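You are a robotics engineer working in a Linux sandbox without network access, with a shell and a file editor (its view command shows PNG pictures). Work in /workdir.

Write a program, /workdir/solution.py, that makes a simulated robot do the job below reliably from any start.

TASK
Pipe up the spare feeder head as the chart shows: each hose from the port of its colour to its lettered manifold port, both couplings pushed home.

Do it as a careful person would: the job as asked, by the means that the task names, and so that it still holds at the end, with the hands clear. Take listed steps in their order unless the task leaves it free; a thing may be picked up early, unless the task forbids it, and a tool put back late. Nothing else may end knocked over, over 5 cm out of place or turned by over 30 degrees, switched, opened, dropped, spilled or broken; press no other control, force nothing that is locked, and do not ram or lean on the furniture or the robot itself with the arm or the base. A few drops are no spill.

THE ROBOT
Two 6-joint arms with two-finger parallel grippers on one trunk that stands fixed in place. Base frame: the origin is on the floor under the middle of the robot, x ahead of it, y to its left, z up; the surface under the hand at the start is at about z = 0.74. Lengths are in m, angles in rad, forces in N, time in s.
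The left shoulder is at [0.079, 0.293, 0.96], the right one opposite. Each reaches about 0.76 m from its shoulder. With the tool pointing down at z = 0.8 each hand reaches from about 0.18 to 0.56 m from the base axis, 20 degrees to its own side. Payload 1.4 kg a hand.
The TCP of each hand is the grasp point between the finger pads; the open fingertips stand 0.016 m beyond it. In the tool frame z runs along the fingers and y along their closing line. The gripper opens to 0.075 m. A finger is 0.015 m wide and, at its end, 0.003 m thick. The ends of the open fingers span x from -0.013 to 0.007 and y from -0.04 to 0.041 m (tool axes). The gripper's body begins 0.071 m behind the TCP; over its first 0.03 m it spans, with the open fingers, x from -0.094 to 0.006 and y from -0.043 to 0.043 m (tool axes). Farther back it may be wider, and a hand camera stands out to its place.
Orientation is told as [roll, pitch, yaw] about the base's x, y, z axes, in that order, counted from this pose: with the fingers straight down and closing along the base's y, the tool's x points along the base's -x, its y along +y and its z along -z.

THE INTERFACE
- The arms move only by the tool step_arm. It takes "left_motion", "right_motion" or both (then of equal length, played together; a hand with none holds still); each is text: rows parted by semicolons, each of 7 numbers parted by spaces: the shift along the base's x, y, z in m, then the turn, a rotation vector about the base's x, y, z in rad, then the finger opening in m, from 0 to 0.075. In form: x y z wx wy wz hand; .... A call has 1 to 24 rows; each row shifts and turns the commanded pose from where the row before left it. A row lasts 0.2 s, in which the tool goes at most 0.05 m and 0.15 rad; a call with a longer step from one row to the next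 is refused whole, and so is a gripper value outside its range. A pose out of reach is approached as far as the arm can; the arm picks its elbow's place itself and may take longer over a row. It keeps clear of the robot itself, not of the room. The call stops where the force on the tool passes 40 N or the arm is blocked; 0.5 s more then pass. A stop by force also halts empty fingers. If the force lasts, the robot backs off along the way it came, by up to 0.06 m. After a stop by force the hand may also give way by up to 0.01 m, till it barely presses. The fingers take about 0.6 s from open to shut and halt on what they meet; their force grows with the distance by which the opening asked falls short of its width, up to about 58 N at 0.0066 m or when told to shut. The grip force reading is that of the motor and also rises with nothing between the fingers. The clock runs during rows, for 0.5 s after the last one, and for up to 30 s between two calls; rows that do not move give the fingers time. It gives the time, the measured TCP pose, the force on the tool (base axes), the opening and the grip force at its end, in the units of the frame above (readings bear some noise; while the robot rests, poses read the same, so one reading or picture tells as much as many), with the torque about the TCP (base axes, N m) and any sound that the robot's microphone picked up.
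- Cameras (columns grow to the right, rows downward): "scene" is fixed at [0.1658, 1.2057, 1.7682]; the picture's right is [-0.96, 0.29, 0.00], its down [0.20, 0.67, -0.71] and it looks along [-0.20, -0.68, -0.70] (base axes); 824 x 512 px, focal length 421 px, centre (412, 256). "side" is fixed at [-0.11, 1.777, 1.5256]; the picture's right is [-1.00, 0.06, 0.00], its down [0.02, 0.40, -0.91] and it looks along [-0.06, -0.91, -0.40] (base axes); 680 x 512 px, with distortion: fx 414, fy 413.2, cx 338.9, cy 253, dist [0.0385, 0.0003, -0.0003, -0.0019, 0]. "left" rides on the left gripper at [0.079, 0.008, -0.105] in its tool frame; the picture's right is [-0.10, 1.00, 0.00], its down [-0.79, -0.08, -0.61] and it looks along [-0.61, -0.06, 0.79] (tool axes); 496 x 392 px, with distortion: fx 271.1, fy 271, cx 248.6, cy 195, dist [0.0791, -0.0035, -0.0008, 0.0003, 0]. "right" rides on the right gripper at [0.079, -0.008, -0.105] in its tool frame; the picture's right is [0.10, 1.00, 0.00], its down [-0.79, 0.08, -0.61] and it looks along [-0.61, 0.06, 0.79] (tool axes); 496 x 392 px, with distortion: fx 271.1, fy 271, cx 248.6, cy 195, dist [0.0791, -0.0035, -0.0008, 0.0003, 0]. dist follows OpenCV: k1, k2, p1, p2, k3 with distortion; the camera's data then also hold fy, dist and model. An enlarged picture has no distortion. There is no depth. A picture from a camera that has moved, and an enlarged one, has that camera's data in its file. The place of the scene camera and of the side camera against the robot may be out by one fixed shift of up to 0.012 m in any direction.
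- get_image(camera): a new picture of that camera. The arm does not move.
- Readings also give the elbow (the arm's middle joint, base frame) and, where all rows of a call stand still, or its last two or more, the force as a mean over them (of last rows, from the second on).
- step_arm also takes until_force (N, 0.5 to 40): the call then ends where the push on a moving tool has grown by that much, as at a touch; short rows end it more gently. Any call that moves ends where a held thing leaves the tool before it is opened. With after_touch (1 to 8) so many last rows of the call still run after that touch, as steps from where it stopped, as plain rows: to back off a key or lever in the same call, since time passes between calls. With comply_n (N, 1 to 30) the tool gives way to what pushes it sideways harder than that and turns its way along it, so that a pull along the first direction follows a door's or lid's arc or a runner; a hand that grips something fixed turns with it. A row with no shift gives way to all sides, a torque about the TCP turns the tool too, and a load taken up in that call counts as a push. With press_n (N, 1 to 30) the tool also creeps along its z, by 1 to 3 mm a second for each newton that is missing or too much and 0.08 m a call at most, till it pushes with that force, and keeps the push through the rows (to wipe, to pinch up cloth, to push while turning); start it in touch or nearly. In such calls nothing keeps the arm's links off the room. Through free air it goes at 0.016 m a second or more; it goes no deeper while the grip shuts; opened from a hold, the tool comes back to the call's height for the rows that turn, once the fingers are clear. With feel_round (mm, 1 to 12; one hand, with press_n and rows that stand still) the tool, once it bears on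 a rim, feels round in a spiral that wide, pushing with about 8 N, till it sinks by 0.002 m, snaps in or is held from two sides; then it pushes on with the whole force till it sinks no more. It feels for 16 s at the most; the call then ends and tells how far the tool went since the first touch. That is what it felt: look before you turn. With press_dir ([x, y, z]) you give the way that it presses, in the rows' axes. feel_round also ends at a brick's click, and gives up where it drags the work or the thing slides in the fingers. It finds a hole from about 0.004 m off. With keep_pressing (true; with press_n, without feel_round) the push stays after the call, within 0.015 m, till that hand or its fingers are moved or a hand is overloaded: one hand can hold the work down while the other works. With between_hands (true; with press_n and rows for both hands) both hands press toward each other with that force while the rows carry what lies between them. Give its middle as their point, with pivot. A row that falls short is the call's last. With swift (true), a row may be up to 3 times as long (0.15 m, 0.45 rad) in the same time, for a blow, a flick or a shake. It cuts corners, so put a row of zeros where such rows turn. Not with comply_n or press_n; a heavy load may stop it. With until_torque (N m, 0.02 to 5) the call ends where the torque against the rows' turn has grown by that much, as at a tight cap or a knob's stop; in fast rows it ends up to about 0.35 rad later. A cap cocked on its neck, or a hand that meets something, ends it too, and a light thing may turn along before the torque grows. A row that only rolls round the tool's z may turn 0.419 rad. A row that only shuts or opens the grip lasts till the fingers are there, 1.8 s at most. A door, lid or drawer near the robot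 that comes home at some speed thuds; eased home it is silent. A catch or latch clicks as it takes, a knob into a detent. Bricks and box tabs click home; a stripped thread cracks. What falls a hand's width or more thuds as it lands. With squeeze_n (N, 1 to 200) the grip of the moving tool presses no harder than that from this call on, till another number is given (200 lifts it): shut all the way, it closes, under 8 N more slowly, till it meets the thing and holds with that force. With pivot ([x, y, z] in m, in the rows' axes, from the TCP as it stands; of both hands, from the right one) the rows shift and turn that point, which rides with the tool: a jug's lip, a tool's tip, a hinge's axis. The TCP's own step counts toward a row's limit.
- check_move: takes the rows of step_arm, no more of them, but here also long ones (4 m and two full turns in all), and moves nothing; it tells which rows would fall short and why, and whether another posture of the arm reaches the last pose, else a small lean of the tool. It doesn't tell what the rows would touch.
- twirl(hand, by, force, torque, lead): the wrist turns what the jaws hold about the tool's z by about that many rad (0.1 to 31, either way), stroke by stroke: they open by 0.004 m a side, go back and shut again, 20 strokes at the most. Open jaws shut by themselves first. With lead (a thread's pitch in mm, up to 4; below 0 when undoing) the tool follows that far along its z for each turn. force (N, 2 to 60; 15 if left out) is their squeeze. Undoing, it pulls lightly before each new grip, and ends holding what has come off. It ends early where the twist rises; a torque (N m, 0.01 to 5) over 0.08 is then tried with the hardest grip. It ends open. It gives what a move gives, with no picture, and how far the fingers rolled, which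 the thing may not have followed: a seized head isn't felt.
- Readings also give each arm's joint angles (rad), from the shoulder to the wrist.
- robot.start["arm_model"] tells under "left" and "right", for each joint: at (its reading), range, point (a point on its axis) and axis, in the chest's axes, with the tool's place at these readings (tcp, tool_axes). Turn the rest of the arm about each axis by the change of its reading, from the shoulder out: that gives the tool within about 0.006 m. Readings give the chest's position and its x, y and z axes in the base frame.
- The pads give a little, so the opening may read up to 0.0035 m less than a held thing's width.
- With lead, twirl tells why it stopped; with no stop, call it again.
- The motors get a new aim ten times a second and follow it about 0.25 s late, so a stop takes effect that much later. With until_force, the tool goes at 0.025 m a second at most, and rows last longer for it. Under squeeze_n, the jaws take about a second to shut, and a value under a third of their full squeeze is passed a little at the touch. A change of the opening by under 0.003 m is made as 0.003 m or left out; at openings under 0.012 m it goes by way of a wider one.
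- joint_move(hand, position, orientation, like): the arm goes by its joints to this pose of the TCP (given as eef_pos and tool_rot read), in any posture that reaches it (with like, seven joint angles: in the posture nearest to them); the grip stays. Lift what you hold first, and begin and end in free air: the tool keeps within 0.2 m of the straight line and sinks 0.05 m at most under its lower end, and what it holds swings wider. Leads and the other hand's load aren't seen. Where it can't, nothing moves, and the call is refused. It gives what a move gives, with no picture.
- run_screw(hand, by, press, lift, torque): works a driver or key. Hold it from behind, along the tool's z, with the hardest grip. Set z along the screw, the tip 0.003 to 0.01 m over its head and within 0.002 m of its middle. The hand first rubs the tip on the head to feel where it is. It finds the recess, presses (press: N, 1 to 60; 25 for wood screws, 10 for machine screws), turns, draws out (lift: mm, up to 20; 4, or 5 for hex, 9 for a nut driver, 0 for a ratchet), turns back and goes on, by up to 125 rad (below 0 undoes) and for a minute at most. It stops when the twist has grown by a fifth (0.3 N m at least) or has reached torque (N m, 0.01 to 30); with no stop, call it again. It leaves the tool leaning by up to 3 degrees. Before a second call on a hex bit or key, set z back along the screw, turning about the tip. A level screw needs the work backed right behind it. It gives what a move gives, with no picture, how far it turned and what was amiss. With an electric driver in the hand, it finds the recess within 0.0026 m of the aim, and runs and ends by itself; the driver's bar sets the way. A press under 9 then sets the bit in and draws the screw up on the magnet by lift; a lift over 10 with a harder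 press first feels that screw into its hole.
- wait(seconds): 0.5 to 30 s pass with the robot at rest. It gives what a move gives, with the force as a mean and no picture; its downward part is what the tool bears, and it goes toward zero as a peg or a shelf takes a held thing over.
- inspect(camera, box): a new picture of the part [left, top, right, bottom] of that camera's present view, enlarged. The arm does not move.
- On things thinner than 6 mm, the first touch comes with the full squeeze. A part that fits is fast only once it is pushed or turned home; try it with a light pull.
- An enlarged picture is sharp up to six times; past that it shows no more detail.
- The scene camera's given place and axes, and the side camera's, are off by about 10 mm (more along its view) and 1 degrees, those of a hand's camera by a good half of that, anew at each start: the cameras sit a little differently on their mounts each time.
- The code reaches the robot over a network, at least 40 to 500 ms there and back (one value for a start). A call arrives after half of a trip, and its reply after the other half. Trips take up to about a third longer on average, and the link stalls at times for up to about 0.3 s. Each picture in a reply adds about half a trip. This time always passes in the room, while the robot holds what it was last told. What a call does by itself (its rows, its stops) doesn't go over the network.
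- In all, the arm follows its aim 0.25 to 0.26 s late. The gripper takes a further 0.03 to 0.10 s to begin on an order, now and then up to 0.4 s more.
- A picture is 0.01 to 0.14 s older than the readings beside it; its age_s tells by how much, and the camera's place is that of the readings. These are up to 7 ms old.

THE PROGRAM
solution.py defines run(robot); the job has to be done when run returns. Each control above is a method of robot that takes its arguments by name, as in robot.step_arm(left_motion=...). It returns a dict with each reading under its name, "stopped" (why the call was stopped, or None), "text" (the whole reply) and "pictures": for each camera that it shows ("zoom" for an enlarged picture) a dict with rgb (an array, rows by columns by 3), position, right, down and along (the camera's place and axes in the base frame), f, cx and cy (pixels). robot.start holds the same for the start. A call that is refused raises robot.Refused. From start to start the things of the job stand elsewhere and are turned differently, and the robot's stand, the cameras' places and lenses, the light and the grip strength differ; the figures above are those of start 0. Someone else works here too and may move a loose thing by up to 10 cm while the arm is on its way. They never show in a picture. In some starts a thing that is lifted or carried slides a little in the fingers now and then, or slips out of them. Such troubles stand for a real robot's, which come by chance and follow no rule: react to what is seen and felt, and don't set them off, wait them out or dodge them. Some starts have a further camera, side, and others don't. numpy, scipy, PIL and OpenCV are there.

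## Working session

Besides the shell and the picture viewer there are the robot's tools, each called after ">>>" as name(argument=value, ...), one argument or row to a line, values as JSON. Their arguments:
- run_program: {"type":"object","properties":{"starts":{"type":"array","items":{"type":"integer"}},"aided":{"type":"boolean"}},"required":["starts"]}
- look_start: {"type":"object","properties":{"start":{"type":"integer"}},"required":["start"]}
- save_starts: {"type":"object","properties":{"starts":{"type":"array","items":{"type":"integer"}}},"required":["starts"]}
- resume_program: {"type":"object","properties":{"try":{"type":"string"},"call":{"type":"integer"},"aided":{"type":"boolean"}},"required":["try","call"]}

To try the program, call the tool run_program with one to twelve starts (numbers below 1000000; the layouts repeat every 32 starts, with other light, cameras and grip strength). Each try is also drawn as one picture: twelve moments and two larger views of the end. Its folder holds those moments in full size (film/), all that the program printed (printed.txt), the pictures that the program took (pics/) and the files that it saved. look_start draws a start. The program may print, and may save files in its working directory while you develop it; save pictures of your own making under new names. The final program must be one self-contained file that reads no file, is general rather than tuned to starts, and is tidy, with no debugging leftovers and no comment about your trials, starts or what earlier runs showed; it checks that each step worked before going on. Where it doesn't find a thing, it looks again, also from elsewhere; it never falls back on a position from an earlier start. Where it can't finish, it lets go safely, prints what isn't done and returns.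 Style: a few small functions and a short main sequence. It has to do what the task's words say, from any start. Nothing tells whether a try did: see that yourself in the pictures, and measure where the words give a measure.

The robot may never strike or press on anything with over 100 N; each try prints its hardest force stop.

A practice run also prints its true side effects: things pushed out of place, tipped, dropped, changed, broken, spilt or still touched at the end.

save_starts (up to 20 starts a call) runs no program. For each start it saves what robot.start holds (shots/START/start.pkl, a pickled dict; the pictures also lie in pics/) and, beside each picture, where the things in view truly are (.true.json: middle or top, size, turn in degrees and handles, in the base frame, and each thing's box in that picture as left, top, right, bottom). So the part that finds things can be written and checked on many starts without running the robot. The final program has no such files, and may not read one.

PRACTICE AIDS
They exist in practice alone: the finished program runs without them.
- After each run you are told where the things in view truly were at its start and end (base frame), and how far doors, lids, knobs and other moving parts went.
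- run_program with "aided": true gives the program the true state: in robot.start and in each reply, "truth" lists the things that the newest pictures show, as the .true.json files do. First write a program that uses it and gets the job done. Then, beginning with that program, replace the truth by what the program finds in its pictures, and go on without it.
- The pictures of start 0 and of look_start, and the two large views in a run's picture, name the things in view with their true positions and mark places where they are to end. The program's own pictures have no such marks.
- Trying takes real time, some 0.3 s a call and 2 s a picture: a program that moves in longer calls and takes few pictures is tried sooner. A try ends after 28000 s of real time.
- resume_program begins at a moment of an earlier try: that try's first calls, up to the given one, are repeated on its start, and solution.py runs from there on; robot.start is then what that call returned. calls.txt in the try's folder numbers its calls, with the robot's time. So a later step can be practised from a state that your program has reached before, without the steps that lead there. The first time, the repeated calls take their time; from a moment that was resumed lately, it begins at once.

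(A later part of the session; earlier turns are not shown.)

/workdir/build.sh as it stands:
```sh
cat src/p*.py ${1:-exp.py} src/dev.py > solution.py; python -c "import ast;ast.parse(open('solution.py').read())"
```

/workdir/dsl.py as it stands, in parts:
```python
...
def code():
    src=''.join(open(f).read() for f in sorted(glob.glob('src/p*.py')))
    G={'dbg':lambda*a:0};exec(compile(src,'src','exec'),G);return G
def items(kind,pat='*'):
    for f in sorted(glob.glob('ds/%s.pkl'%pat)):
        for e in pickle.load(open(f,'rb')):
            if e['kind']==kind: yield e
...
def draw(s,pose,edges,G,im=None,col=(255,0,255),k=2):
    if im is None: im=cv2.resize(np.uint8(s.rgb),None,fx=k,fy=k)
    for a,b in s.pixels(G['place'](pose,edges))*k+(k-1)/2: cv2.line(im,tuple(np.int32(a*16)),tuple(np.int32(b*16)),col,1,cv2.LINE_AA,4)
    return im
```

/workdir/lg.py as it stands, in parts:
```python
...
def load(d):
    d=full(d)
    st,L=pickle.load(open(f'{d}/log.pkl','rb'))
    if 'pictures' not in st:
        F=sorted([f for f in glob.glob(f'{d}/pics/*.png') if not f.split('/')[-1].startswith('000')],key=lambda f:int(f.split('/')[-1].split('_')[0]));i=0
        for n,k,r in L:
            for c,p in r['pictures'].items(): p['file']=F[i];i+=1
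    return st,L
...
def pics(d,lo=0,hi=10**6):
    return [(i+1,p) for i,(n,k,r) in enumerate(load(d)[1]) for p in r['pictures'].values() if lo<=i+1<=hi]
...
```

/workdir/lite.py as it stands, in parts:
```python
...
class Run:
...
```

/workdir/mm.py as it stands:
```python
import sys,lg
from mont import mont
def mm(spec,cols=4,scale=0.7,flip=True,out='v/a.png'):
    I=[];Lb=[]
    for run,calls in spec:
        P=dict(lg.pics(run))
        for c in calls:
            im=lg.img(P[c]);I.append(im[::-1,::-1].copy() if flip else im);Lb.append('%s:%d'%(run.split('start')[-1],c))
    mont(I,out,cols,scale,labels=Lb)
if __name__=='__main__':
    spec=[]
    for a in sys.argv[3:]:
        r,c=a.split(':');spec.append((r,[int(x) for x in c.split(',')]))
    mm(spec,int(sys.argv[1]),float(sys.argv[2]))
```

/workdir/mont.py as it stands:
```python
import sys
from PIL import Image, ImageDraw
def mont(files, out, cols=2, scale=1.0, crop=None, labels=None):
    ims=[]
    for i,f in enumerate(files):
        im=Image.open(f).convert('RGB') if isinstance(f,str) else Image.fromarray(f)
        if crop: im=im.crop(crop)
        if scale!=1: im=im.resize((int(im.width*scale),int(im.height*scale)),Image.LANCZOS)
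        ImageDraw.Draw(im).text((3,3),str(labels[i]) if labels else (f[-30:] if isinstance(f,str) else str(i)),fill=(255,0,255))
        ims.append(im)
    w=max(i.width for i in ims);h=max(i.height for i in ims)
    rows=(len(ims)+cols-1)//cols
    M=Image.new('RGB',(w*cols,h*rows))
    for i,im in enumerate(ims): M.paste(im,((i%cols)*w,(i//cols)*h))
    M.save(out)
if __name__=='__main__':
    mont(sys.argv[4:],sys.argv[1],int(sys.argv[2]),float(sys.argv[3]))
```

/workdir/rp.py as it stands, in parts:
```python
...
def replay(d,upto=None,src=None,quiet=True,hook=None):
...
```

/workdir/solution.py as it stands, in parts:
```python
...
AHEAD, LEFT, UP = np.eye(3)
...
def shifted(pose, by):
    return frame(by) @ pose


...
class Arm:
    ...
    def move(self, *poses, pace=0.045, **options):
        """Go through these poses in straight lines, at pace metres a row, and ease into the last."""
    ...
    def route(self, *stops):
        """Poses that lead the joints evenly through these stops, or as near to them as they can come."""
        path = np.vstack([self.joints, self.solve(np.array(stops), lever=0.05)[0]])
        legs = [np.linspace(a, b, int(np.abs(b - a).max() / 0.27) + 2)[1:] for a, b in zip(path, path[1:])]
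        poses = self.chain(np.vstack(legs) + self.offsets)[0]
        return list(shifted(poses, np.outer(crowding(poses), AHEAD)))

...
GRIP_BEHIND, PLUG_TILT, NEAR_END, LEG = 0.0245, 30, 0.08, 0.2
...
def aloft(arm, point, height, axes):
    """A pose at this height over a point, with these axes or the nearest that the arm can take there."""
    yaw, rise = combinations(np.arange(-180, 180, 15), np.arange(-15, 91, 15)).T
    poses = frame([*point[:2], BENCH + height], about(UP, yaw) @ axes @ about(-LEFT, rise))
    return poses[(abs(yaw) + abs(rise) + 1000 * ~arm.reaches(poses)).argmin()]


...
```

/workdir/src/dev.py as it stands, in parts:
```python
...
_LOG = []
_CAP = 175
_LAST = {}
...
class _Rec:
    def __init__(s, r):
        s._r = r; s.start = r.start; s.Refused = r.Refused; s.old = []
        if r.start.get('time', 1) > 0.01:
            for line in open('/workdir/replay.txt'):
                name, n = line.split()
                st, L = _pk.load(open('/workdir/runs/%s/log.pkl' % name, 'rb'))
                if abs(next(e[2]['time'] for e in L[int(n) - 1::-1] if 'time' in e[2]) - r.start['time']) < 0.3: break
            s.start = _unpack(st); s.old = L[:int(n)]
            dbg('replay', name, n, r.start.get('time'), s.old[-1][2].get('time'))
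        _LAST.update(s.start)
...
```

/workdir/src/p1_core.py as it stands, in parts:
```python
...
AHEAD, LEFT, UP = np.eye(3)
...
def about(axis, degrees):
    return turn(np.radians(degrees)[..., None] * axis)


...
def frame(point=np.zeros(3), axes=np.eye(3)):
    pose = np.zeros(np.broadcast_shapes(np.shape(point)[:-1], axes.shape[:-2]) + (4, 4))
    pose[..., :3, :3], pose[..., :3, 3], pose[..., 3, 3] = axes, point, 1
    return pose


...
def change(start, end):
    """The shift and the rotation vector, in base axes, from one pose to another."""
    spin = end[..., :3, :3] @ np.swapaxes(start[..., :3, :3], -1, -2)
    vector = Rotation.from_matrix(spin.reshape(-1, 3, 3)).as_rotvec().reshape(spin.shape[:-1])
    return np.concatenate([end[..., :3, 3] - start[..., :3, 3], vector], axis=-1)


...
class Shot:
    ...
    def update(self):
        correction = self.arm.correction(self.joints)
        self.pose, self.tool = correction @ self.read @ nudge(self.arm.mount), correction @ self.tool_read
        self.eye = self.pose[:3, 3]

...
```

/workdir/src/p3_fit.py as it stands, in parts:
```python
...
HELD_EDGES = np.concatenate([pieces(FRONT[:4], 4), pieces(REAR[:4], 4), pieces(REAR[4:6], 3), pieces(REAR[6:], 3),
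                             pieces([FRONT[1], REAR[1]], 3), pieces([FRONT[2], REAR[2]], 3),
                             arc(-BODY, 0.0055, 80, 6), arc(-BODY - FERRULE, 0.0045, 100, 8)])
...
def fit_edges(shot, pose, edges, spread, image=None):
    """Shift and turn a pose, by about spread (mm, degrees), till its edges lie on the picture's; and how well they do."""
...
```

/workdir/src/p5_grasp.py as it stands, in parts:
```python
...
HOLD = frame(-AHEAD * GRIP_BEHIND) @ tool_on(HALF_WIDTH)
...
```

```bash
cd /workdir && grep -v "sighting\|cand" runs/040_start63/dbg.txt | head -30 | cut -c1-200; python - <<'E'
import lg
st,L=lg.load('039_start63');print(len(L),[(i+1,e[0],e[2].get('time')) for i,e in enumerate(L) if 60<i<86])
E
```

```text
[0] replay 036_start64 223 200.0 None
[49] chart {'red': array([139.5,  74. ]), 'yellow': array([185.3125,  76.    ]), 'green': array([318.3158,  79.    ]), 'blue': array([230.6098,  77.    ])} False
[49] landings {-1: (0.01, 0.75), 1: (0.01, 0.75)}
[51] find red [-1, 1] left [0.497 0.409 0.746] L c1.73 s0.216 [0.423 0.398] h-39 z[0.5 0. ] side+1  
[53] close L c1.70 s0.216 [0.426 0.401] h-34 z[0.5 0. ] side+1 
[53] aside [0. 0. 0.] [0. 0.]
[56] down [-0.1 -0.7  0.6 -0.2 -0.  -0.1] [-0.6 -0.4  3. ] True
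[58] picked 0.005 
[58] spot [-0.02  0.28 -0.03] -0.0 0.0
[58] replay args differ
[59] replay args differ
[60] replay args differ
[61] set down True 0.005 None 
[61] replay args differ
[62] replay args differ
[63] landings {-1: (0.01, 0.75), 1: (0.01, 0.75)}
[63] replay args differ
[64] Traceback (most recent call last):
  File "solution.py", line 1583, in run
    try: _run(r)
         ~~~~^^^
  File "solution.py", line 1535, in run
    job.pipe_up()
    ~~~~~~~~~~~^^
  File "solution.py", line 1517, in pipe_up
    self.connect(colour)
    ~~~~~~~~~~~~^^^^^^^^
  File "solution.py", line 1481, in connect
    if not self.first_end(colour):
           ~~~~~~~~~~~~~~^^^^^^^^
105 [(62, 'step_arm', 134.8), (63, 'get_image', None), (64, 'step_arm', 148.4), (65, 'get_image', None), (66, 'step_arm', 152.5), (67, 'get_image', None), (68, 'step_arm', 156.5), (69, 'get_image', None), (70, 'step_arm', 160.4), (71, 'get_image', None), (72, 'step_arm', 167.1), (73, 'step_arm', 169.2), (74, 'step_arm', 172.2), (75, 'step_arm', 173.7), (76, 'step_arm', 175.5), (77, 'step_arm', 182.8), (78, 'step_arm', 186.3), (79, 'step_arm', 191.7), (80, 'step_arm', 192.6), (81, 'step_arm', 194.0), (82, 'step_arm', 196.1), (83, 'step_arm', 199.7), (84, 'get_image', None), (85, 'step_arm', 204.5), (86, 'get_image', None)]
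```

```bash
cd /workdir && sed -i 's/< 0.3: break/< 0.45: break/' src/dev.py && sh build.sh
```

```text
(no output)
```

>>> resume_program(
  try="039_start63",
  call=84,
)

```text
start 63: the program ran to its end; ended at 431 s after 91 calls; force stops 0; side effects: none; picture: runs/041_start63/film.png
truly, at the start (base frame, m): green hose middle [0.55, 0.588, 0.744]; green coupling middle [0.678, 0.609, 0.748], turned -99.0 degrees; green coupling middle [0.668, 0.55, 0.748], turned -99.0 degrees; red hose middle [0.529, 0.322, 0.813]; red coupling middle [0.596, 0.38, 0.749], turned -73.0 degrees; red coupling middle [0.614, 0.323, 0.748], turned -73.0 degrees; blue hose middle [0.645, 0.24, 0.744]; blue coupling middle [0.66, 0.111, 0.748], turned 174.0 degrees; blue coupling middle [0.601, 0.122, 0.748], turned 174.0 degrees; yellow hose middle [0.541, -0.102, 0.749]; yellow coupling middle [0.612, 0.008, 0.748], turned -53.0 degrees; yellow coupling middle [0.648, -0.04, 0.748], turned -53.0 degrees; white hose middle [0.555, -0.184, 0.744]; white coupling middle [0.679, -0.213, 0.748], turned -117.0 degrees; white coupling middle [0.652, -0.267, 0.748], turned -117.0 degrees; jogger pad middle [0.323, 0.685, 0.751], turned 0.0 degrees
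truly, at the end (base frame, m): green hose middle [0.55, 0.588, 0.744]; green coupling middle [0.678, 0.609, 0.748], turned -99.0 degrees; green coupling middle [0.668, 0.55, 0.748], turned -99.0 degrees; red hose middle [0.362, 0.14, 0.78]; red coupling middle [0.467, 0.262, 0.78], turned -89.0 degrees; red coupling middle [0.467, 0.033, 0.78], turned -90.0 degrees; blue hose middle [0.645, 0.24, 0.744]; blue coupling middle [0.66, 0.111, 0.748], turned 174.0 degrees; blue coupling middle [0.601, 0.122, 0.748], turned 174.0 degrees; yellow hose middle [0.578, -0.129, 0.745]; yellow coupling middle [0.602, 0.0, 0.75], turned -31.0 degrees; yellow coupling middle [0.65, -0.03, 0.749], turned -29.0 degrees; white hose middle [0.267, 0.034, 0.747]; white coupling middle [0.392, 0.095, 0.75], turned -80.0 degrees; white coupling middle [0.387, -0.032, 0.748], turned -101.0 degrees; end cone middle [0.483, -0.605, 0.751], turned -90.0 degrees
        ^^^^^^^^^^^^^^^^^^^^^^^^^^^^^
RuntimeError: dev cap
```

```bash
cd /workdir && python sm.py 041; awk -F'[][]' '$2>=84' runs/041_start63/dbg.txt | grep -v "push\|cand\|landings\|aside\|args differ" | cut -c1-200 | head -40; python -c "
import lg;P=[i for i,p in lg.pics('041_start63',85,200)];print(P)
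import mm;mm.mm([('041_start63',P[:12])],4,0.8)"
```

```text
041_start63 
  R@55  l144~ ? l108~
  R@71  l100v
  R@84  P/x P/.* P.*
  W@154  r25v P  end@175 373 cpu 26
[84] find red [-1, 1] left [0.3749 0.342  0.7479] L c0.71 s0.025 [0.398 0.322] h-73 z[ 0.5 -0. ] side-1 PLUG 
[86] near 1.07 0.77 [ 4.  2. -3.]
[86] close L c0.78 s0.025 [0.403 0.325] h-76 z[0.5 0. ] side-1 PLUG
[89] down [-0.4 -2.1 17.4 -1.4 -0.   0.2] [-0.4  0.5  5.7] True
[90] down [-0.1 -2.3 17.8 -1.3 -0.2  0.2] [0.9 1.1 2.7] True
[90] bad width 0.0344 stopped in row 3 (left hand): the force on the tool changed by as much as was asked; the commanded pose now lies on the row's line, as far along as the tool got
[94] find red [-1, 1] left [0.347  0.3415 0.746 ] L c1.24 s0.025 [0.411 0.346] h-66 z[ 0.5 -0. ] side-1 PLUG 
[96] near 1.1 0.76 [ 3.  2. -2.]
[96] close L c1.21 s0.025 [0.415 0.349] h-68 z[ 0.5 -0. ] side-1 PLUG
[99] down [-0.1  0.6  6.7 -0.3 -0.3  0.1] [ 1.2 -0.4  2.6] True
[101] picked 0.0158 
[101] spread 0.75 [0.4012 0.0802]
[107] sight fit 0.71 hold [-7.2  1.6  4.7 -3.5 -2.  -4.9]
[107] ring 0.78 [ 1.1  0.6 -0.3]
[109] at [-3.   0.   2.3] 
[120] eased [-0.4 -1.1  1. ] in 12.7
[124] find red [-1, 1] left [0.4012 0.0402 0.7479] L c0.00 s0.025 [0.403 0.035] h-92 z[0.5 0. ] side-1 PLUG 
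[126] near 1.18 0.78 [ 2. -6. -0.]
[126] close L c0.00 s0.025 [0.405 0.029] h-92 z[ 0.5 -0. ] side-1 PLUG
[129] down [ 1.1  0.7  1.5 -0.2  0.5  0. ] [-0.3  0.7  0.1] True
[131] picked 0.016 
[133] carried True [-0.6  0.3  0.2] 
[135] sight fit 0.72 hold [ 1.1  0.7 -1.3 -2.3  5.6  0.2]
[135] ring 0.65 [-0.3 -1.  -0.5]
[137] at [-3.9 -1.7  0.1] 
[138] at [-4.2  0.9 -0.3] 
[149] eased [-0.7  0.9  1.8] in 10.1
[154] find white [1] right [ 0.5765 -0.1865  0.746 ] R c1.10 s0.025 [ 0.653 -0.266] h-30 z[ 0.5 -0. ] side+1  
[156] near 1.28 0.73 [-2.  5. -0.]
[156] close R c1.10 s0.025 [ 0.651 -0.261] h-30 z[0.5 0. ] side+1 
[159] down [ 0.6 -0.1 -0.5 -0.2  0.2 -0.3] [-1.8  0.   1.9] True
[161] picked 0.016 
[161] spot [-0.08 -0.2  -0.03] -1.0 0.4
[165] set down True 0.016 None 
[170] find white [1] left [ 0.3702 -0.0283  0.7479] L c0.00 s0.025 [ 0.383 -0.028] h-12 z[ 0.5 -0. ] side+1 PLUG 
[172] near 1.23 0.67 [ 1. -3.  3.]
[172] close L c0.00 s0.025 [ 0.383 -0.033] h-9 z[0.5 0. ] side+1 PLUG
[175] down [ 1.2  0.   1.7  0.2  0.  -0.2] [-1.3  0.2  1.4] True
[175] Traceback (most recent call last):
[175] real 373 cpu 26
[86, 94, 96, 107, 124, 126, 135, 154, 156, 170, 172]
```

View /workdir/v/a.png

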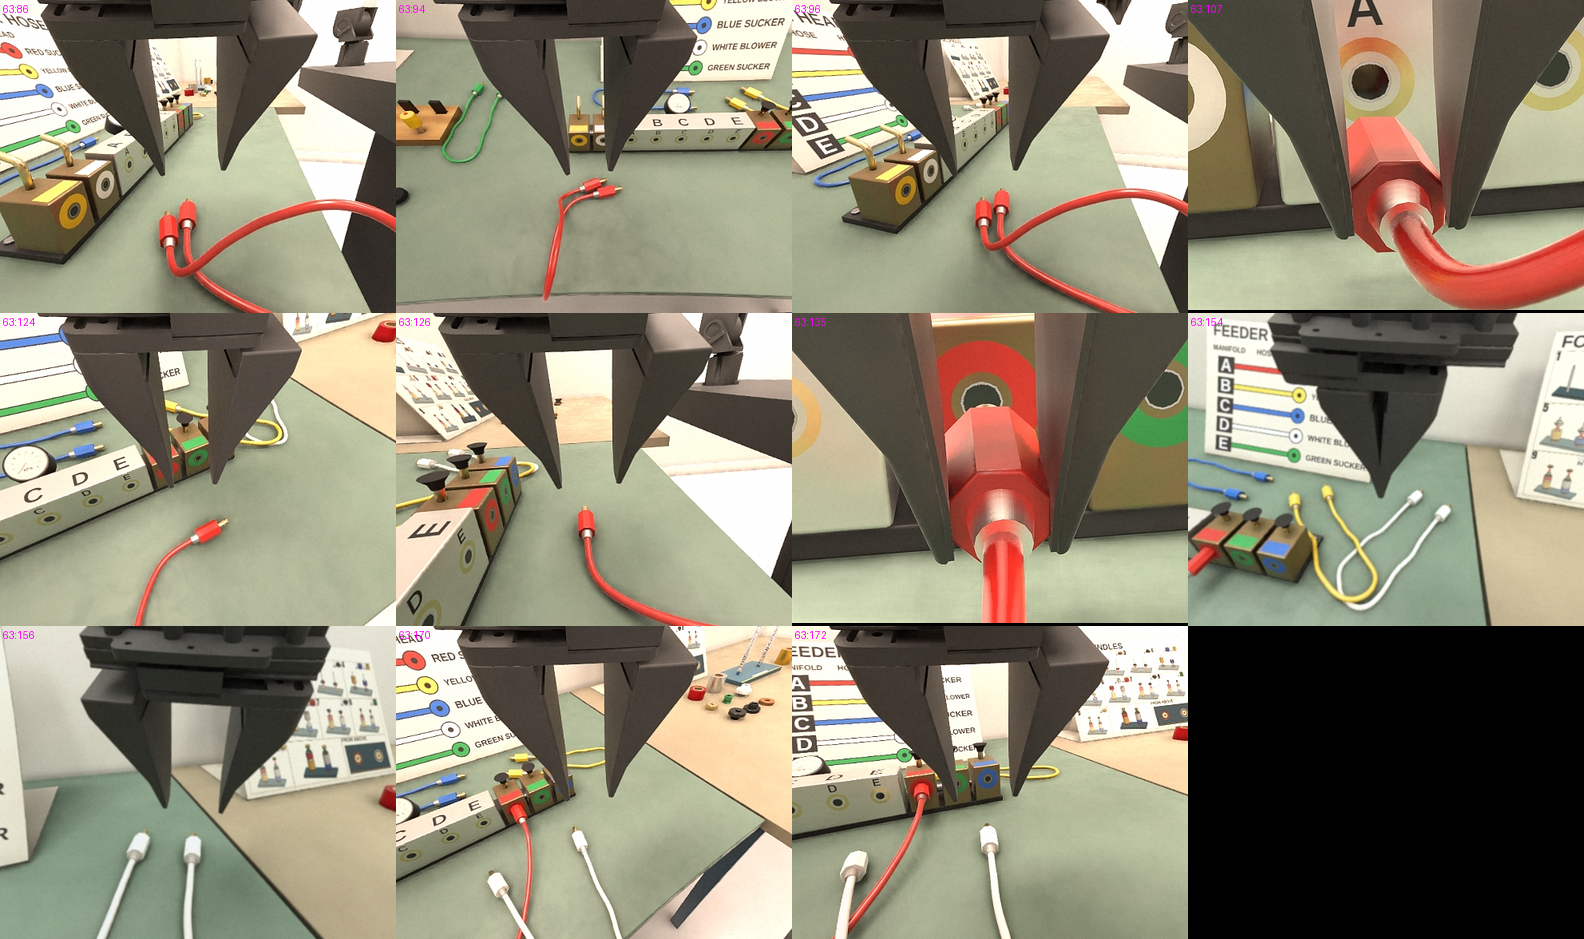

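```bash
cd /workdir && cat > exp.py <<'E'
_new_sites_of, _new_carry, _new_best = sites_of, carry_hose, best_grasp
def sites_of(end, side):
    sites = _new_sites_of(end, side)
    if len(_LOG) < 212: sites = [s._replace(coupling=np.linalg.inv(s.pose) @ end.coupling) if s.behind >= LEG else s for s in sites]
    return sites
def carry_hose(grasp, stops, goal):
    if len(_LOG) > 212: return _new_carry(grasp, stops, goal)
    arm, start = grasp.arm, grasp.arm.pose
    height = max(0.56 - 0.8 * grasp.site.behind, 0.37)
    ascent = [aloft(arm, start[:3, 3], part * height, start[:3, :3]) for part in (0.3, 0.5, 0.75, 1)]
    over = aloft(arm, stops[0][:3, 3], height, stops[0][:3, :3])
    return (arm.move(shifted(start, UP * 0.04), *arm.route(*ascent, over), pace=0.03)
            and arm.move(*arm.route(*stops), goal, pace=0.025))
E
sed -i 's/_CAP = 175/_CAP = 290/' src/dev.py; sh build.sh; python - <<'E'
import rp
G,S,K,L=rp.replay('036_start64',upto=226,src='solution.py')
E
```

```text
(no output)
```

>>> resume_program(
  try="036_start64",
  call=223,
)

```text
start 64: the program ran to its end; ended at 682 s after 67 calls; force stops 0; side effects: none; picture: runs/042_start64/film.png
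truly, at the start (base frame, m): green hose middle [0.326, 0.572, 0.744]; green coupling middle [0.452, 0.591, 0.748], turned -95.0 degrees; green coupling middle [0.447, 0.531, 0.748], turned -95.0 degrees; red hose middle [0.51, 0.415, 0.744]; red coupling middle [0.629, 0.417, 0.748], turned -92.0 degrees; red coupling middle [0.628, 0.357, 0.748], turned -92.0 degrees; blue hose middle [0.667, 0.249, 0.744]; blue coupling middle [0.695, 0.124, 0.748], turned 179.0 degrees; blue coupling middle [0.635, 0.125, 0.748], turned 179.0 degrees; yellow hose middle [0.525, -0.094, 0.747]; yellow coupling middle [0.64, -0.045, 0.748], turned -123.0 degrees; yellow coupling middle [0.607, -0.096, 0.749], turned -123.0 degrees; white hose middle [0.567, -0.11, 0.752]; white coupling middle [0.68, -0.112, 0.748], turned -106.0 degrees; white coupling middle [0.663, -0.17, 0.748], turned -106.0 degrees; end cone middle [0.483, -0.605, 0.751], turned -90.0 degrees
truly, at the end (base frame, m): green hose middle [0.326, 0.572, 0.744]; green coupling middle [0.452, 0.591, 0.748], turned -95.0 degrees; green coupling middle [0.447, 0.532, 0.748], turned -95.0 degrees; red hose middle [0.359, 0.158, 0.761]; red coupling middle [0.467, 0.262, 0.78], turned -89.0 degrees; red coupling middle [0.467, 0.033, 0.78], turned -90.0 degrees; blue hose middle [0.667, 0.249, 0.744]; blue coupling middle [0.695, 0.124, 0.748], turned 179.0 degrees; blue coupling middle [0.635, 0.125, 0.748], turned 179.0 degrees; yellow hose middle [0.364, 0.33, 0.76]; yellow coupling middle [0.467, 0.218, 0.78], turned 90.0 degrees; yellow coupling middle [0.416, 0.455, 0.748], turned -176.0 degrees; white hose middle [0.358, 0.225, 0.763]; white coupling middle [0.467, 0.312, 0.78], turned -89.0 degrees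; white coupling middle [0.467, 0.128, 0.78], turned -91.0 degrees; thumb nut middle [0.388, 0.646, 0.748], turned -90.0 degrees
        ^^^^^^^^^^^^^^^^^^^^^^^^^^^^^
RuntimeError: dev cap
```

```bash
cd /workdir && : > exp.py; python sm.py 042; awk -F'[][]' '$2>=223' runs/042_start64/dbg.txt | grep -v "push\|cand\|landings\|aside\|args differ" | cut -c1-200 | head -40; python -c "
import lg;P=[i for i,p in lg.pics('042_start64',224,300)];print(P)
import mm;mm.mm([('042_start64',P[:8])],4,0.8)"
```

```text
042_start64 
  R@51  l216v P/.* P.*
  W@124  r25v P.* P.*
  Y@199  r252v l108~ l108~
  R@231  l100v
  Y@245  l90v P.*  end@290 305 cpu 53
[223] close None
[231] raised 2822 [0.4435 0.328  0.788 ] 50 20 0.92
[231] raised 2822 [0.4195 0.288  0.794 ] 70 20 0.85
[231] raised 2822 [0.4275 0.312  0.8   ] 50 0 0.73
[231] raised 2822 [0.4135 0.266  0.806 ] 100 0 0.7
[231] raised 2822 [0.4135 0.216  0.812 ] 90 0 0.66
[231] raised 2822 [0.3815 0.222  0.782 ] 60 20 0.65
[231] raised 2822 [0.4595 0.344  0.8   ] 30 -20 0.65
[231] raised 2822 [0.4175 0.24   0.806 ] 80 20 0.62
[231] raised 2822 [0.3995 0.248  0.782 ] 50 -20 0.6
[231] raised 2822 [0.3995 0.182  0.808 ] 40 -20 0.58
[231] raised 2822 [0.3755 0.196  0.784 ] 80 20 0.56
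[231] raised 2822 [0.4595 0.342  0.772 ] 20 20 0.52
[231] find raised yellow [0.4295 0.202  0.8   ] L c1.14 s0.100 [0.414 0.266] h100 z[ 0.5 -0. ] side+1 
[231] close L c1.14 s0.100 [0.414 0.266] h100 z[ 0.5 -0. ] side+1 
[234] down [ -0.3   0.2 -11.6   0.4  -0.    0. ] [ 0.3 -0.4 -0.6] False
[236] picked 0.0053 
[236] spot [-0.14 -0.41 -0.03] -75.0 0.15
[241] set down True 0.0054 None 
[245] find yellow [1] left [ 0.3119 -0.2043  0.748 ] L c1.07 s0.090 [ 0.295 -0.206] h-113 z[0.5 0. ] side+1  
[247] close L c1.12 s0.090 [ 0.294 -0.206] h-113 z[0.5 0. ] side+1 
[250] down [-1.7 -0.8  2.3 -0.6  0.6 -0.4] [ 2.1 -1.9  1.3] True
[252] picked 0.005 
[252] spot [-0.14 -0.41 -0.03] -75.0 0.57
[256] set down True 0.0049 None 
[260] find yellow [1] left [ 0.3119 -0.2043  0.748 ] L c0.16 s0.025 [ 0.346 -0.183] h11 z[ 0.5 -0.2] side+1 PLUG 
[262] near 1.28 0.78 [-3.  1.  2.]
[262] close L c0.14 s0.025 [ 0.343 -0.182] h13 z[ 0.5 -0.2] side+1 PLUG
[265] down [-0.7  1.   3.4 -0.  -0.1  0.1] [-0.3  1.9  0.7] True
[267] picked 0.0166 
[267] spread 1.0 [0.3663 0.4117]
[274] sight fit 0.67 hold [ 0.   0.7  2.5 -2.9 -1.3 -1. ]
[274] ring 0.74 [-0.2 -0.4  1. ]
[276] at [-4.3  0.2  0.9] 
[287] eased [-1.8  0.4  5.1] in 10.0
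[290] Traceback (most recent call last):
[290] real 305 cpu 53
[225, 227, 229, 231, 245, 247, 260, 262, 274]
```

View /workdir/v/a.png

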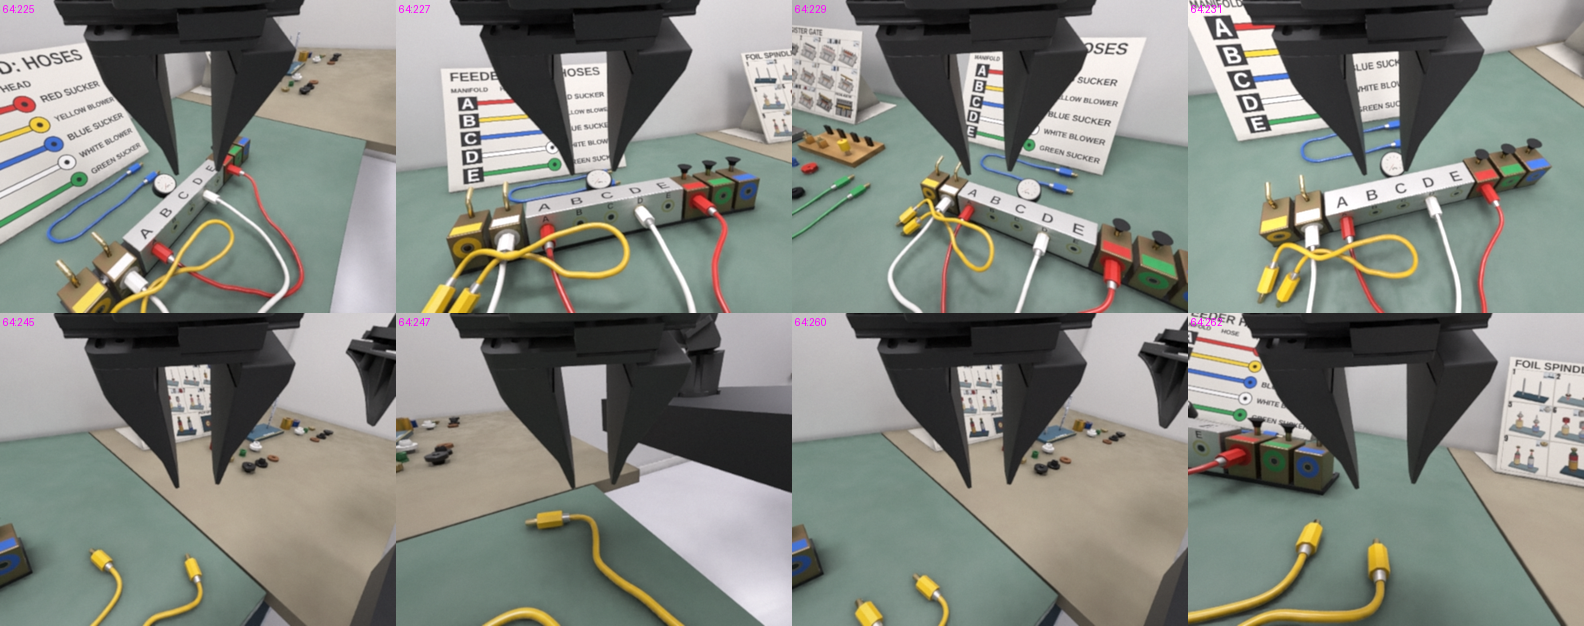

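```bash
cd /workdir && awk -F'[][]' '$2>=385 && $2<=425' runs/036_start70/dbg.txt | grep -v "push\|landings\|aside" | cut -c1-170 | head -50; awk -F'[][]' '$2>=109 && $2<=215' runs/036_start62/dbg.txt | grep "sight\|picked\|down\|carried\|near" | cut -c1-200;  python -c "
import lg;P=[i for i,p in lg.pics('036_start70',385,425)];print(P);Q=[i for i,p in lg.pics('036_start62',109,200)];print(Q)
import mm;mm.mm([('036_start70',P[:4]+P[-4:-2]),('036_start62',Q[1:3]+Q[4:6]+Q[7:9])],4,0.8)"
```

```text
[385] cand green [0.7029 0.6066] -14.0 1.15 0.72 [40, 1]
[385] cand green [0.7028 0.6061] -16.0 1.17 0.72 [40, 1]
[385] cand green [0.7195 0.6636] -15.0 1.09 0.7 [17, 1]
[385] cand green [0.7195 0.6636] -15.0 1.08 0.7 [17, 1]
[385] find green [-1] left [0.6005 0.6565 0.746 ] L c1.47 s0.126 [0.58  0.632] h-14 z[0.5 0.2] side+1  
[387] close L c1.47 s0.126 [0.581 0.635] h-14 z[0.5 0.2] side+1 
[390] down [ 1.3  0.6  1.9 -0.4  0.2 -0.2] [-1.4 -0.5  0.8] True
[392] picked 0.0051 
[392] spot [-0.05  0.22 -0.03] -1.0 0.04
[396] set down True 0.0051 None 
[400] cand green [0.429  0.4935] -1.0 1.0 0.63 [11, 1]
[400] cand green [0.4295 0.5133] -10.0 0.99 0.61 [14, 1]
[400] cand green [0.429  0.4942] 1.0 1.01 0.63 [11, 1]
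[400] cand green [0.4291 0.4935] -1.0 0.99 0.63 [11, 1]
[400] find green [-1] left [0.3888 0.5779 0.7479] None 
[402] cand green [0.4303 0.4935] 1.0 1.01 0.64 [11, 1]
[402] cand green [0.43   0.5122] -12.0 0.98 0.63 [14, 1]
[402] cand green [0.4301 0.4933] 0.0 1.01 0.64 [11, 1]
[402] cand green [0.4303 0.5117] -13.0 1.0 0.63 [14, 1]
[402] find green [-1] left [0.4472 0.6261 0.7399] None 
[404] cand green [0.4321 0.5137] -11.0 0.98 0.6 [20, 1]
[404] cand green [0.4317 0.4966] 8.0 1.01 0.57 [20, 1]
[404] cand green [0.4314 0.5123] -15.0 0.99 0.6 [20, 1]
[404] cand green [0.4323 0.4965] 7.0 1.02 0.56 [20, 1]
[404] find green [-1] left [0.3715 0.3476 0.7399] None 
[406] find green [-1] left [0.6268 0.6025 0.7399] None 
[408] find green [-1] left [0.6399 0.2621 0.7399] None 
[410] find green [-1] left [0.3667 0.1076 0.7399] None 
[412] find green [-1] left [ 0.4124 -0.1033  0.7399] None 
[415] find green [-1] right [ 0.6124 -0.1074  0.7399] None 
[418] cand green [0.4287 0.5117] -12.0 0.97 0.59 [26, 1]
[418] cand green [0.4292 0.4922] -2.0 1.02 0.58 [23, 1]
[418] cand green [0.4282 0.5121] -10.0 0.97 0.55 [26, 1]
[418] find green [-1] left [0.3395 0.5155 0.746 ] None 
[420] cand green [0.43  0.493] 1.0 1.01 0.65 [23, 1]
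[420] cand green [0.4304 0.5115] -11.0 1.01 0.63 [26, 1]
[420] cand green [0.4301 0.4931] 1.0 1.01 0.64 [23, 1]
[420] cand green [0.4304 0.5116] -12.0 1.02 0.6 [26, 1]
[420] find green [-1] left [0.4472 0.6261 0.7399] L c1.30 s0.054 [0.376 0.494] h-1 z[0.5 0. ] side+1  
[422] close L c1.30 s0.054 [0.376 0.495] h4 z[ 0.5 -0. ] side+1 
[425] down [ 0.6  0.3  2.1  0.1  0.3 -0. ] [0.2 0.  2.5] True
[111] near 1.27 0.68 [-1.  1.  1.]
[114] down [-0.9  0.9  4.8  0.1  0.   0. ] [-2.2  0.5  0.4] True
[116] picked 0.0156 
[123] sight fit 0.63 hold [  3.3  -1.1  -6.3   0.1 -19.5   1.7]
[127] set down True 0.0156 None 
[133] near 1.25 0.66 [ 0. -2.  3.]
[136] down [-0.2  2.2  2.8  0.1  0.2  0.3] [-0.8  1.3  2. ] True
[138] picked 0.0161 
[145] sight fit 0.61 hold [  3.4  -0.7  -9.3   1.1 -18.4   1.7]
[149] set down True 0.0159 None 
[155] near 1.27 0.7 [-0.  0. -2.]
[158] down [-0.9 -1.   1.6  0.   0.  -0.2] [-1.5  0.8  2.2] True
[160] picked 0.016 
[167] sight fit 0.60 hold [-1.9 -0.1 -0.1 -1.7  0.4  0.7]
[188] near 1.2 0.67 [4. 5. 5.]
[191] down [13.9  2.9  5.9  0.4 -2.9  0.1] [-1.7 -0.2  4.2] True
[193] picked 0.0166 
[194] carried True [-0.6 -0.2  1.2] 
[196] sight fit 0.48 hold [  5.2   5.6   4.8 -19.2  -3.7  -0.7]
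[197] carried False [0.1 0.1 0.9] 
[197] set down False 0.0166 stopped in row 24 (left hand): the force on the tool changed by as much as was asked; the commanded  
[204] near 1.22 0.65 [1. 4. 3.]
[207] down [ 0.5  0.9  3.5  0.1 -0.   0.1] [-0.8 -1.   3.6] True
[209] picked 0.016 
[211] carried True [-1.2 -1.   1. ] 
[213] sight fit 0.59 hold [-1.9 -0.4 -0.9  0.6 -0.3  0.3]
[385, 387, 400, 402, 404, 406, 408, 410, 412, 415, 418, 420, 422]
[109, 111, 123, 131, 133, 145, 153, 155, 167, 186, 188, 196]
```

View /workdir/v/a.png

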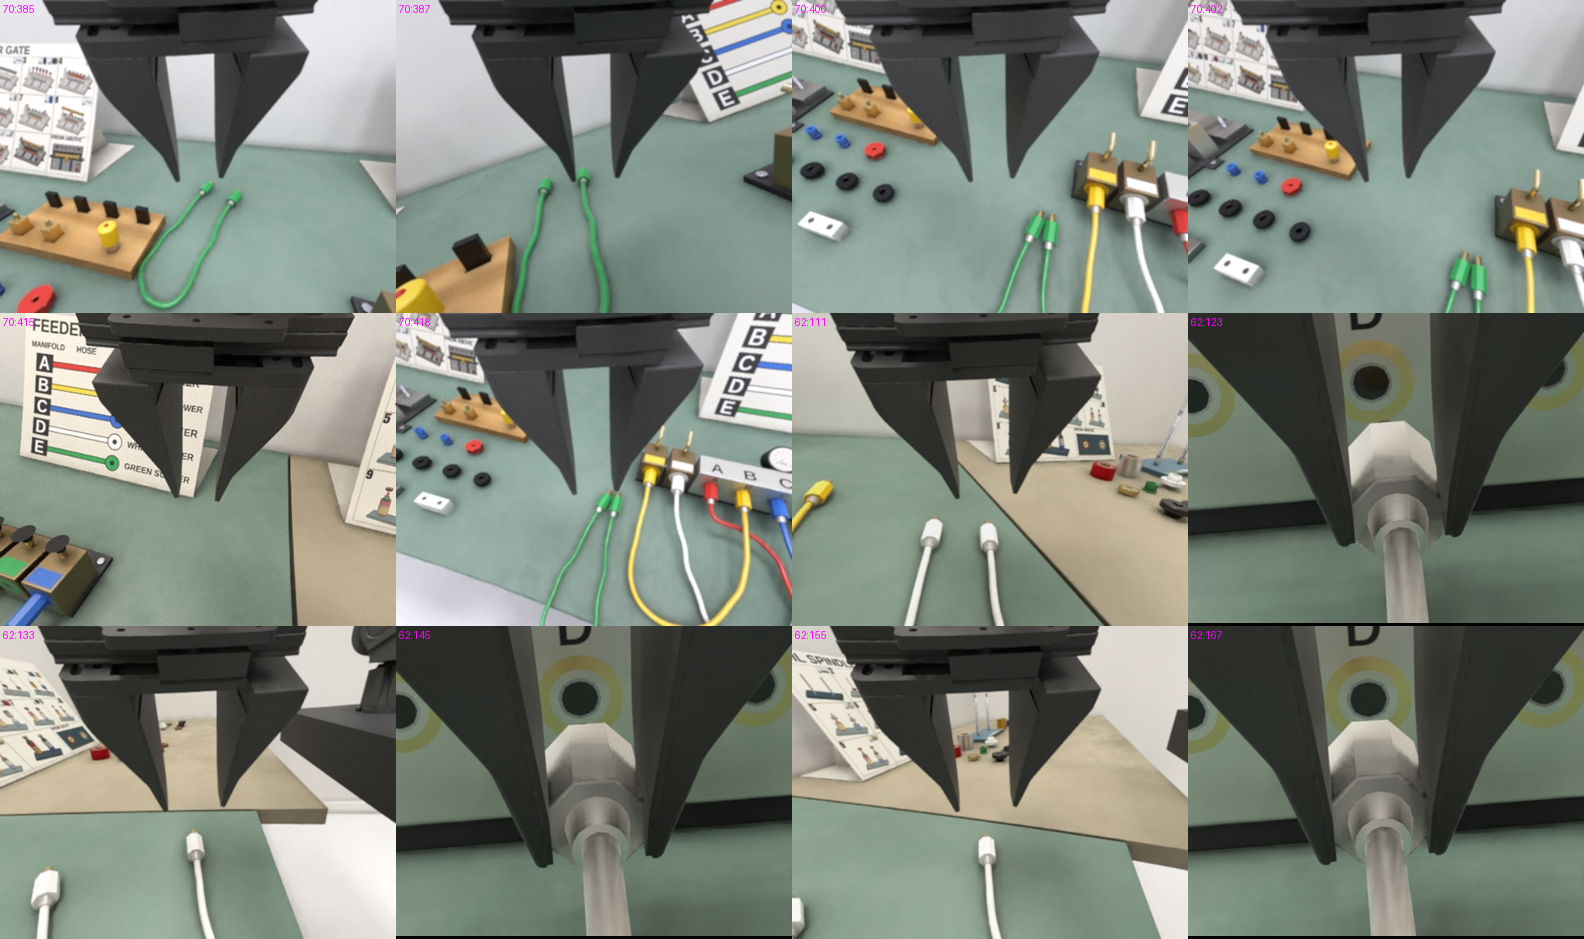

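```bash
cd /workdir && cat lite.py; grep -H "sight fit" runs/03[356]_start*/dbg.txt | awk '{print}' | python -c "
import sys,re
n=0
for l in sys.stdin:
    v=[float(x) for x in re.findall(r'-?\d+\.?\d*',l.split('hold')[1])];f=float(l.split('fit')[1].split()[0]);n+=1
    if v[4]<-8 or f<0.56 or v[4]>8: print(l.split('/')[1],l.split(':')[1].split()[0],f,v)
print(n)"
```

```text
"""calibration of a run (cached), and its shots made with the present source"""
import pickle,os,re,types,numpy as np,cv2,lg,dsl,rp
from mont import mont
def events(run):
    for l in open(lg.full(run)+'/dbg.txt'):
        m=re.match(r'\[(\d+)\] (\w+)(.*)',l)
        if m: yield int(m[1]),m[2],m[3]
def calib(run):
    f='ds/cal_%s.pkl'%run
    if not os.path.exists(f):
        n=next(n for n,k,r in events(run) if k=='chart')
        G,S,keep,L=rp.replay(run,n)
        j=keep['Job'];pickle.dump((j.head,[(a.offsets,a.mount,a.play_angle,a.tint) for a in j.arms],j.pairs),open(f,'wb'))
    return pickle.load(open(f,'rb'))
class Run:
    def __init__(s,run,G=None):
        s.G=G=G or dsl.code();s.name=run;s.head,cal,s.pairs=calib(run);s.st,s.L=lg.load(run);s.ev=list(events(run))
        rb=types.SimpleNamespace(start=s.st);s.arms=[G['Arm'](rb,h) for h in('left','right')]
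        for a,c in zip(s.arms,cal): a.offsets,a.mount,a.play_angle,a.tint=c
        s.ports=s.head@G['frame'](np.outer(G['PORT_Y'],G['LEFT']))
    def at(s,n):
        r=next(e[2] for e in s.L[n-1::-1] if 'left_eef_pos' in e[2])
        for a in s.arms: a.take(r)
    def shot(s,n):
        s.at(n);_,k,r=s.L[n-1];p=list(r['pictures'].values())[0]
        sh=s.G['Shot'](s.arms[k['camera']=='right'],{**p,'rgb':lg.img(p)});sh.truth=r.get('truth');return sh
if __name__=='__main__':
    import sys
    for r in sys.argv[1:]: calib(r)
033_start49 [492] 0.44 [-0.0, 3.9, -2.4, -19.8, 11.5, 1.5]
033_start49 [521] 0.43 [-5.4, 0.6, 2.3, -4.0, 0.3, -0.8]
033_start49 [578] 0.69 [2.7, 0.4, -7.0, -1.8, -13.1, 0.4]
033_start51 [346] 0.39 [0.1, 0.2, 3.2, -1.2, 5.5, 0.1]
033_start54 [320] 0.69 [2.4, -0.6, -6.8, -2.3, -15.0, 1.1]
033_start59 [430] 0.65 [-0.3, 0.1, -2.0, -0.1, -13.6, 0.9]
033_start59 [443] 0.66 [-1.2, 0.1, -1.7, -1.2, -13.4, 0.6]
033_start59 [457] 0.66 [-1.0, 0.0, -1.7, -0.7, -13.6, 0.8]
033_start59 [472] 0.67 [-1.1, -0.2, -1.6, 1.6, -13.4, 0.3]
033_start59 [487] 0.67 [-1.1, -0.2, -1.8, 1.1, -13.4, 0.1]
036_start62 [123] 0.63 [3.3, -1.1, -6.3, 0.1, -19.5, 1.7]
036_start62 [145] 0.61 [3.4, -0.7, -9.3, 1.1, -18.4, 1.7]
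036_start62 [196] 0.48 [5.2, 5.6, 4.8, -19.2, -3.7, -0.7]
036_start65 [397] 0.62 [0.9, 0.1, -0.4, -0.2, 8.8, -0.0]
036_start65 [444] 0.44 [-1.8, 1.1, -1.9, -14.0, -15.2, -0.7]
036_start65 [461] 0.64 [3.6, 0.3, -6.4, 3.3, -11.4, -0.4]
036_start68 [291] 0.35 [2.5, 0.3, -2.5, -2.3, 4.1, 0.9]
036_start71 [127] 0.7 [2.4, -0.6, -7.8, 4.0, -13.4, -0.3]
036_start71 [139] 0.77 [2.2, -0.4, -7.7, 5.1, -13.2, -0.4]
036_start71 [150] 0.76 [2.1, -0.6, -7.5, 4.9, -13.2, -0.3]
312
```

```bash
cd /workdir && cat > t63.py <<'E'
import lite,dsl,numpy as np,cv2
from mont import mont
G=dsl.code();globals().update({k:v for k,v in G.items() if not k.startswith('__')})
I=[];Lb=[]
for run,calls in (('033_start49',[578]),('033_start54',[320]),('033_start59',[430]),('033_start51',[346]),('036_start62',[123,145,167]),('036_start65',[444,461]),('036_start68',[291]),('036_start71',[127,139])):
    R=lite.Run(run,G)
    for n in calls:
        shot=R.shot(n);out=[];im=None
        for (rise,pitch),col in zip(((-0.002, 0), (0.003, 0), (-0.005, -12)),((255,0,255),(255,255,0),(0,255,255))):
            gs=[shot.tool @ np.linalg.inv(frame(HOLD[:3, 3] + UP * rise, about(LEFT, pitch) @ HOLD[:3, :3]))@ frame(axes=about(AHEAD, roll)) for roll in (0,-9,9,-18,18)]
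            c,f=max((fit_edges(shot, g, HELD_EDGES, [3, 0.7, 2, 3, 4, 1]) for g in gs), key=lambda f: f[1])
            d=change(HOLD,np.linalg.inv(c)@shot.tool)*[1000,1000,1000,57,57,57]
            out.append('%.3f x%.0f z%.0f p%.0f'%(f,d[0],d[2],d[4]))
            if rise!=0.003: im=dsl.draw(shot,c,HELD_EDGES,G,im,col,1)
        print(run,n,out,flush=True);I.append(im[::-1,::-1].copy());Lb.append('%s:%d'%(run[-2:],n))
mont(I,'v/a.png',4,0.8,labels=Lb)
E
python t63.py
```

```text
033_start49 578 ['0.511 x1 z-1 p1', '0.497 x-2 z0 p1', '0.685 x3 z-7 p-13']
033_start54 320 ['0.495 x3 z-0 p2', '0.469 x3 z-0 p1', '0.694 x2 z-7 p-15']
033_start59 430 ['0.512 x0 z-2 p-7', '0.486 x0 z5 p1', '0.652 x-0 z-2 p-14']
033_start51 346 ['0.390 x3 z2 p5', '0.391 x0 z3 p5', '0.386 x3 z2 p5']
036_start62 123 ['0.572 x8 z-3 p-10', '0.587 x-5 z5 p0', '0.627 x3 z-6 p-20']
036_start62 145 ['0.598 x1 z-1 p0', '0.595 x0 z-1 p0', '0.611 x3 z-9 p-18']
036_start62 167 ['0.600 x-2 z-0 p0', '0.600 x-2 z-0 p0', '0.557 x0 z-9 p-18']
036_start65 444 ['0.439 x3 z0 p12', '0.434 x3 z2 p-5', '0.439 x-2 z-2 p-15']
036_start65 461 ['0.636 x4 z-7 p-12', '0.475 x-1 z3 p7', '0.642 x4 z-6 p-11']
036_start68 291 ['0.355 x3 z-2 p4', '0.337 x2 z-1 p-7', '0.340 x3 z-2 p-7']
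036_start71 127 ['0.554 x-2 z-1 p-1', '0.516 x-0 z0 p4', '0.705 x2 z-8 p-13']
036_start71 139 ['0.583 x3 z-2 p0', '0.518 x0 z-1 p-3', '0.773 x2 z-8 p-13']
```

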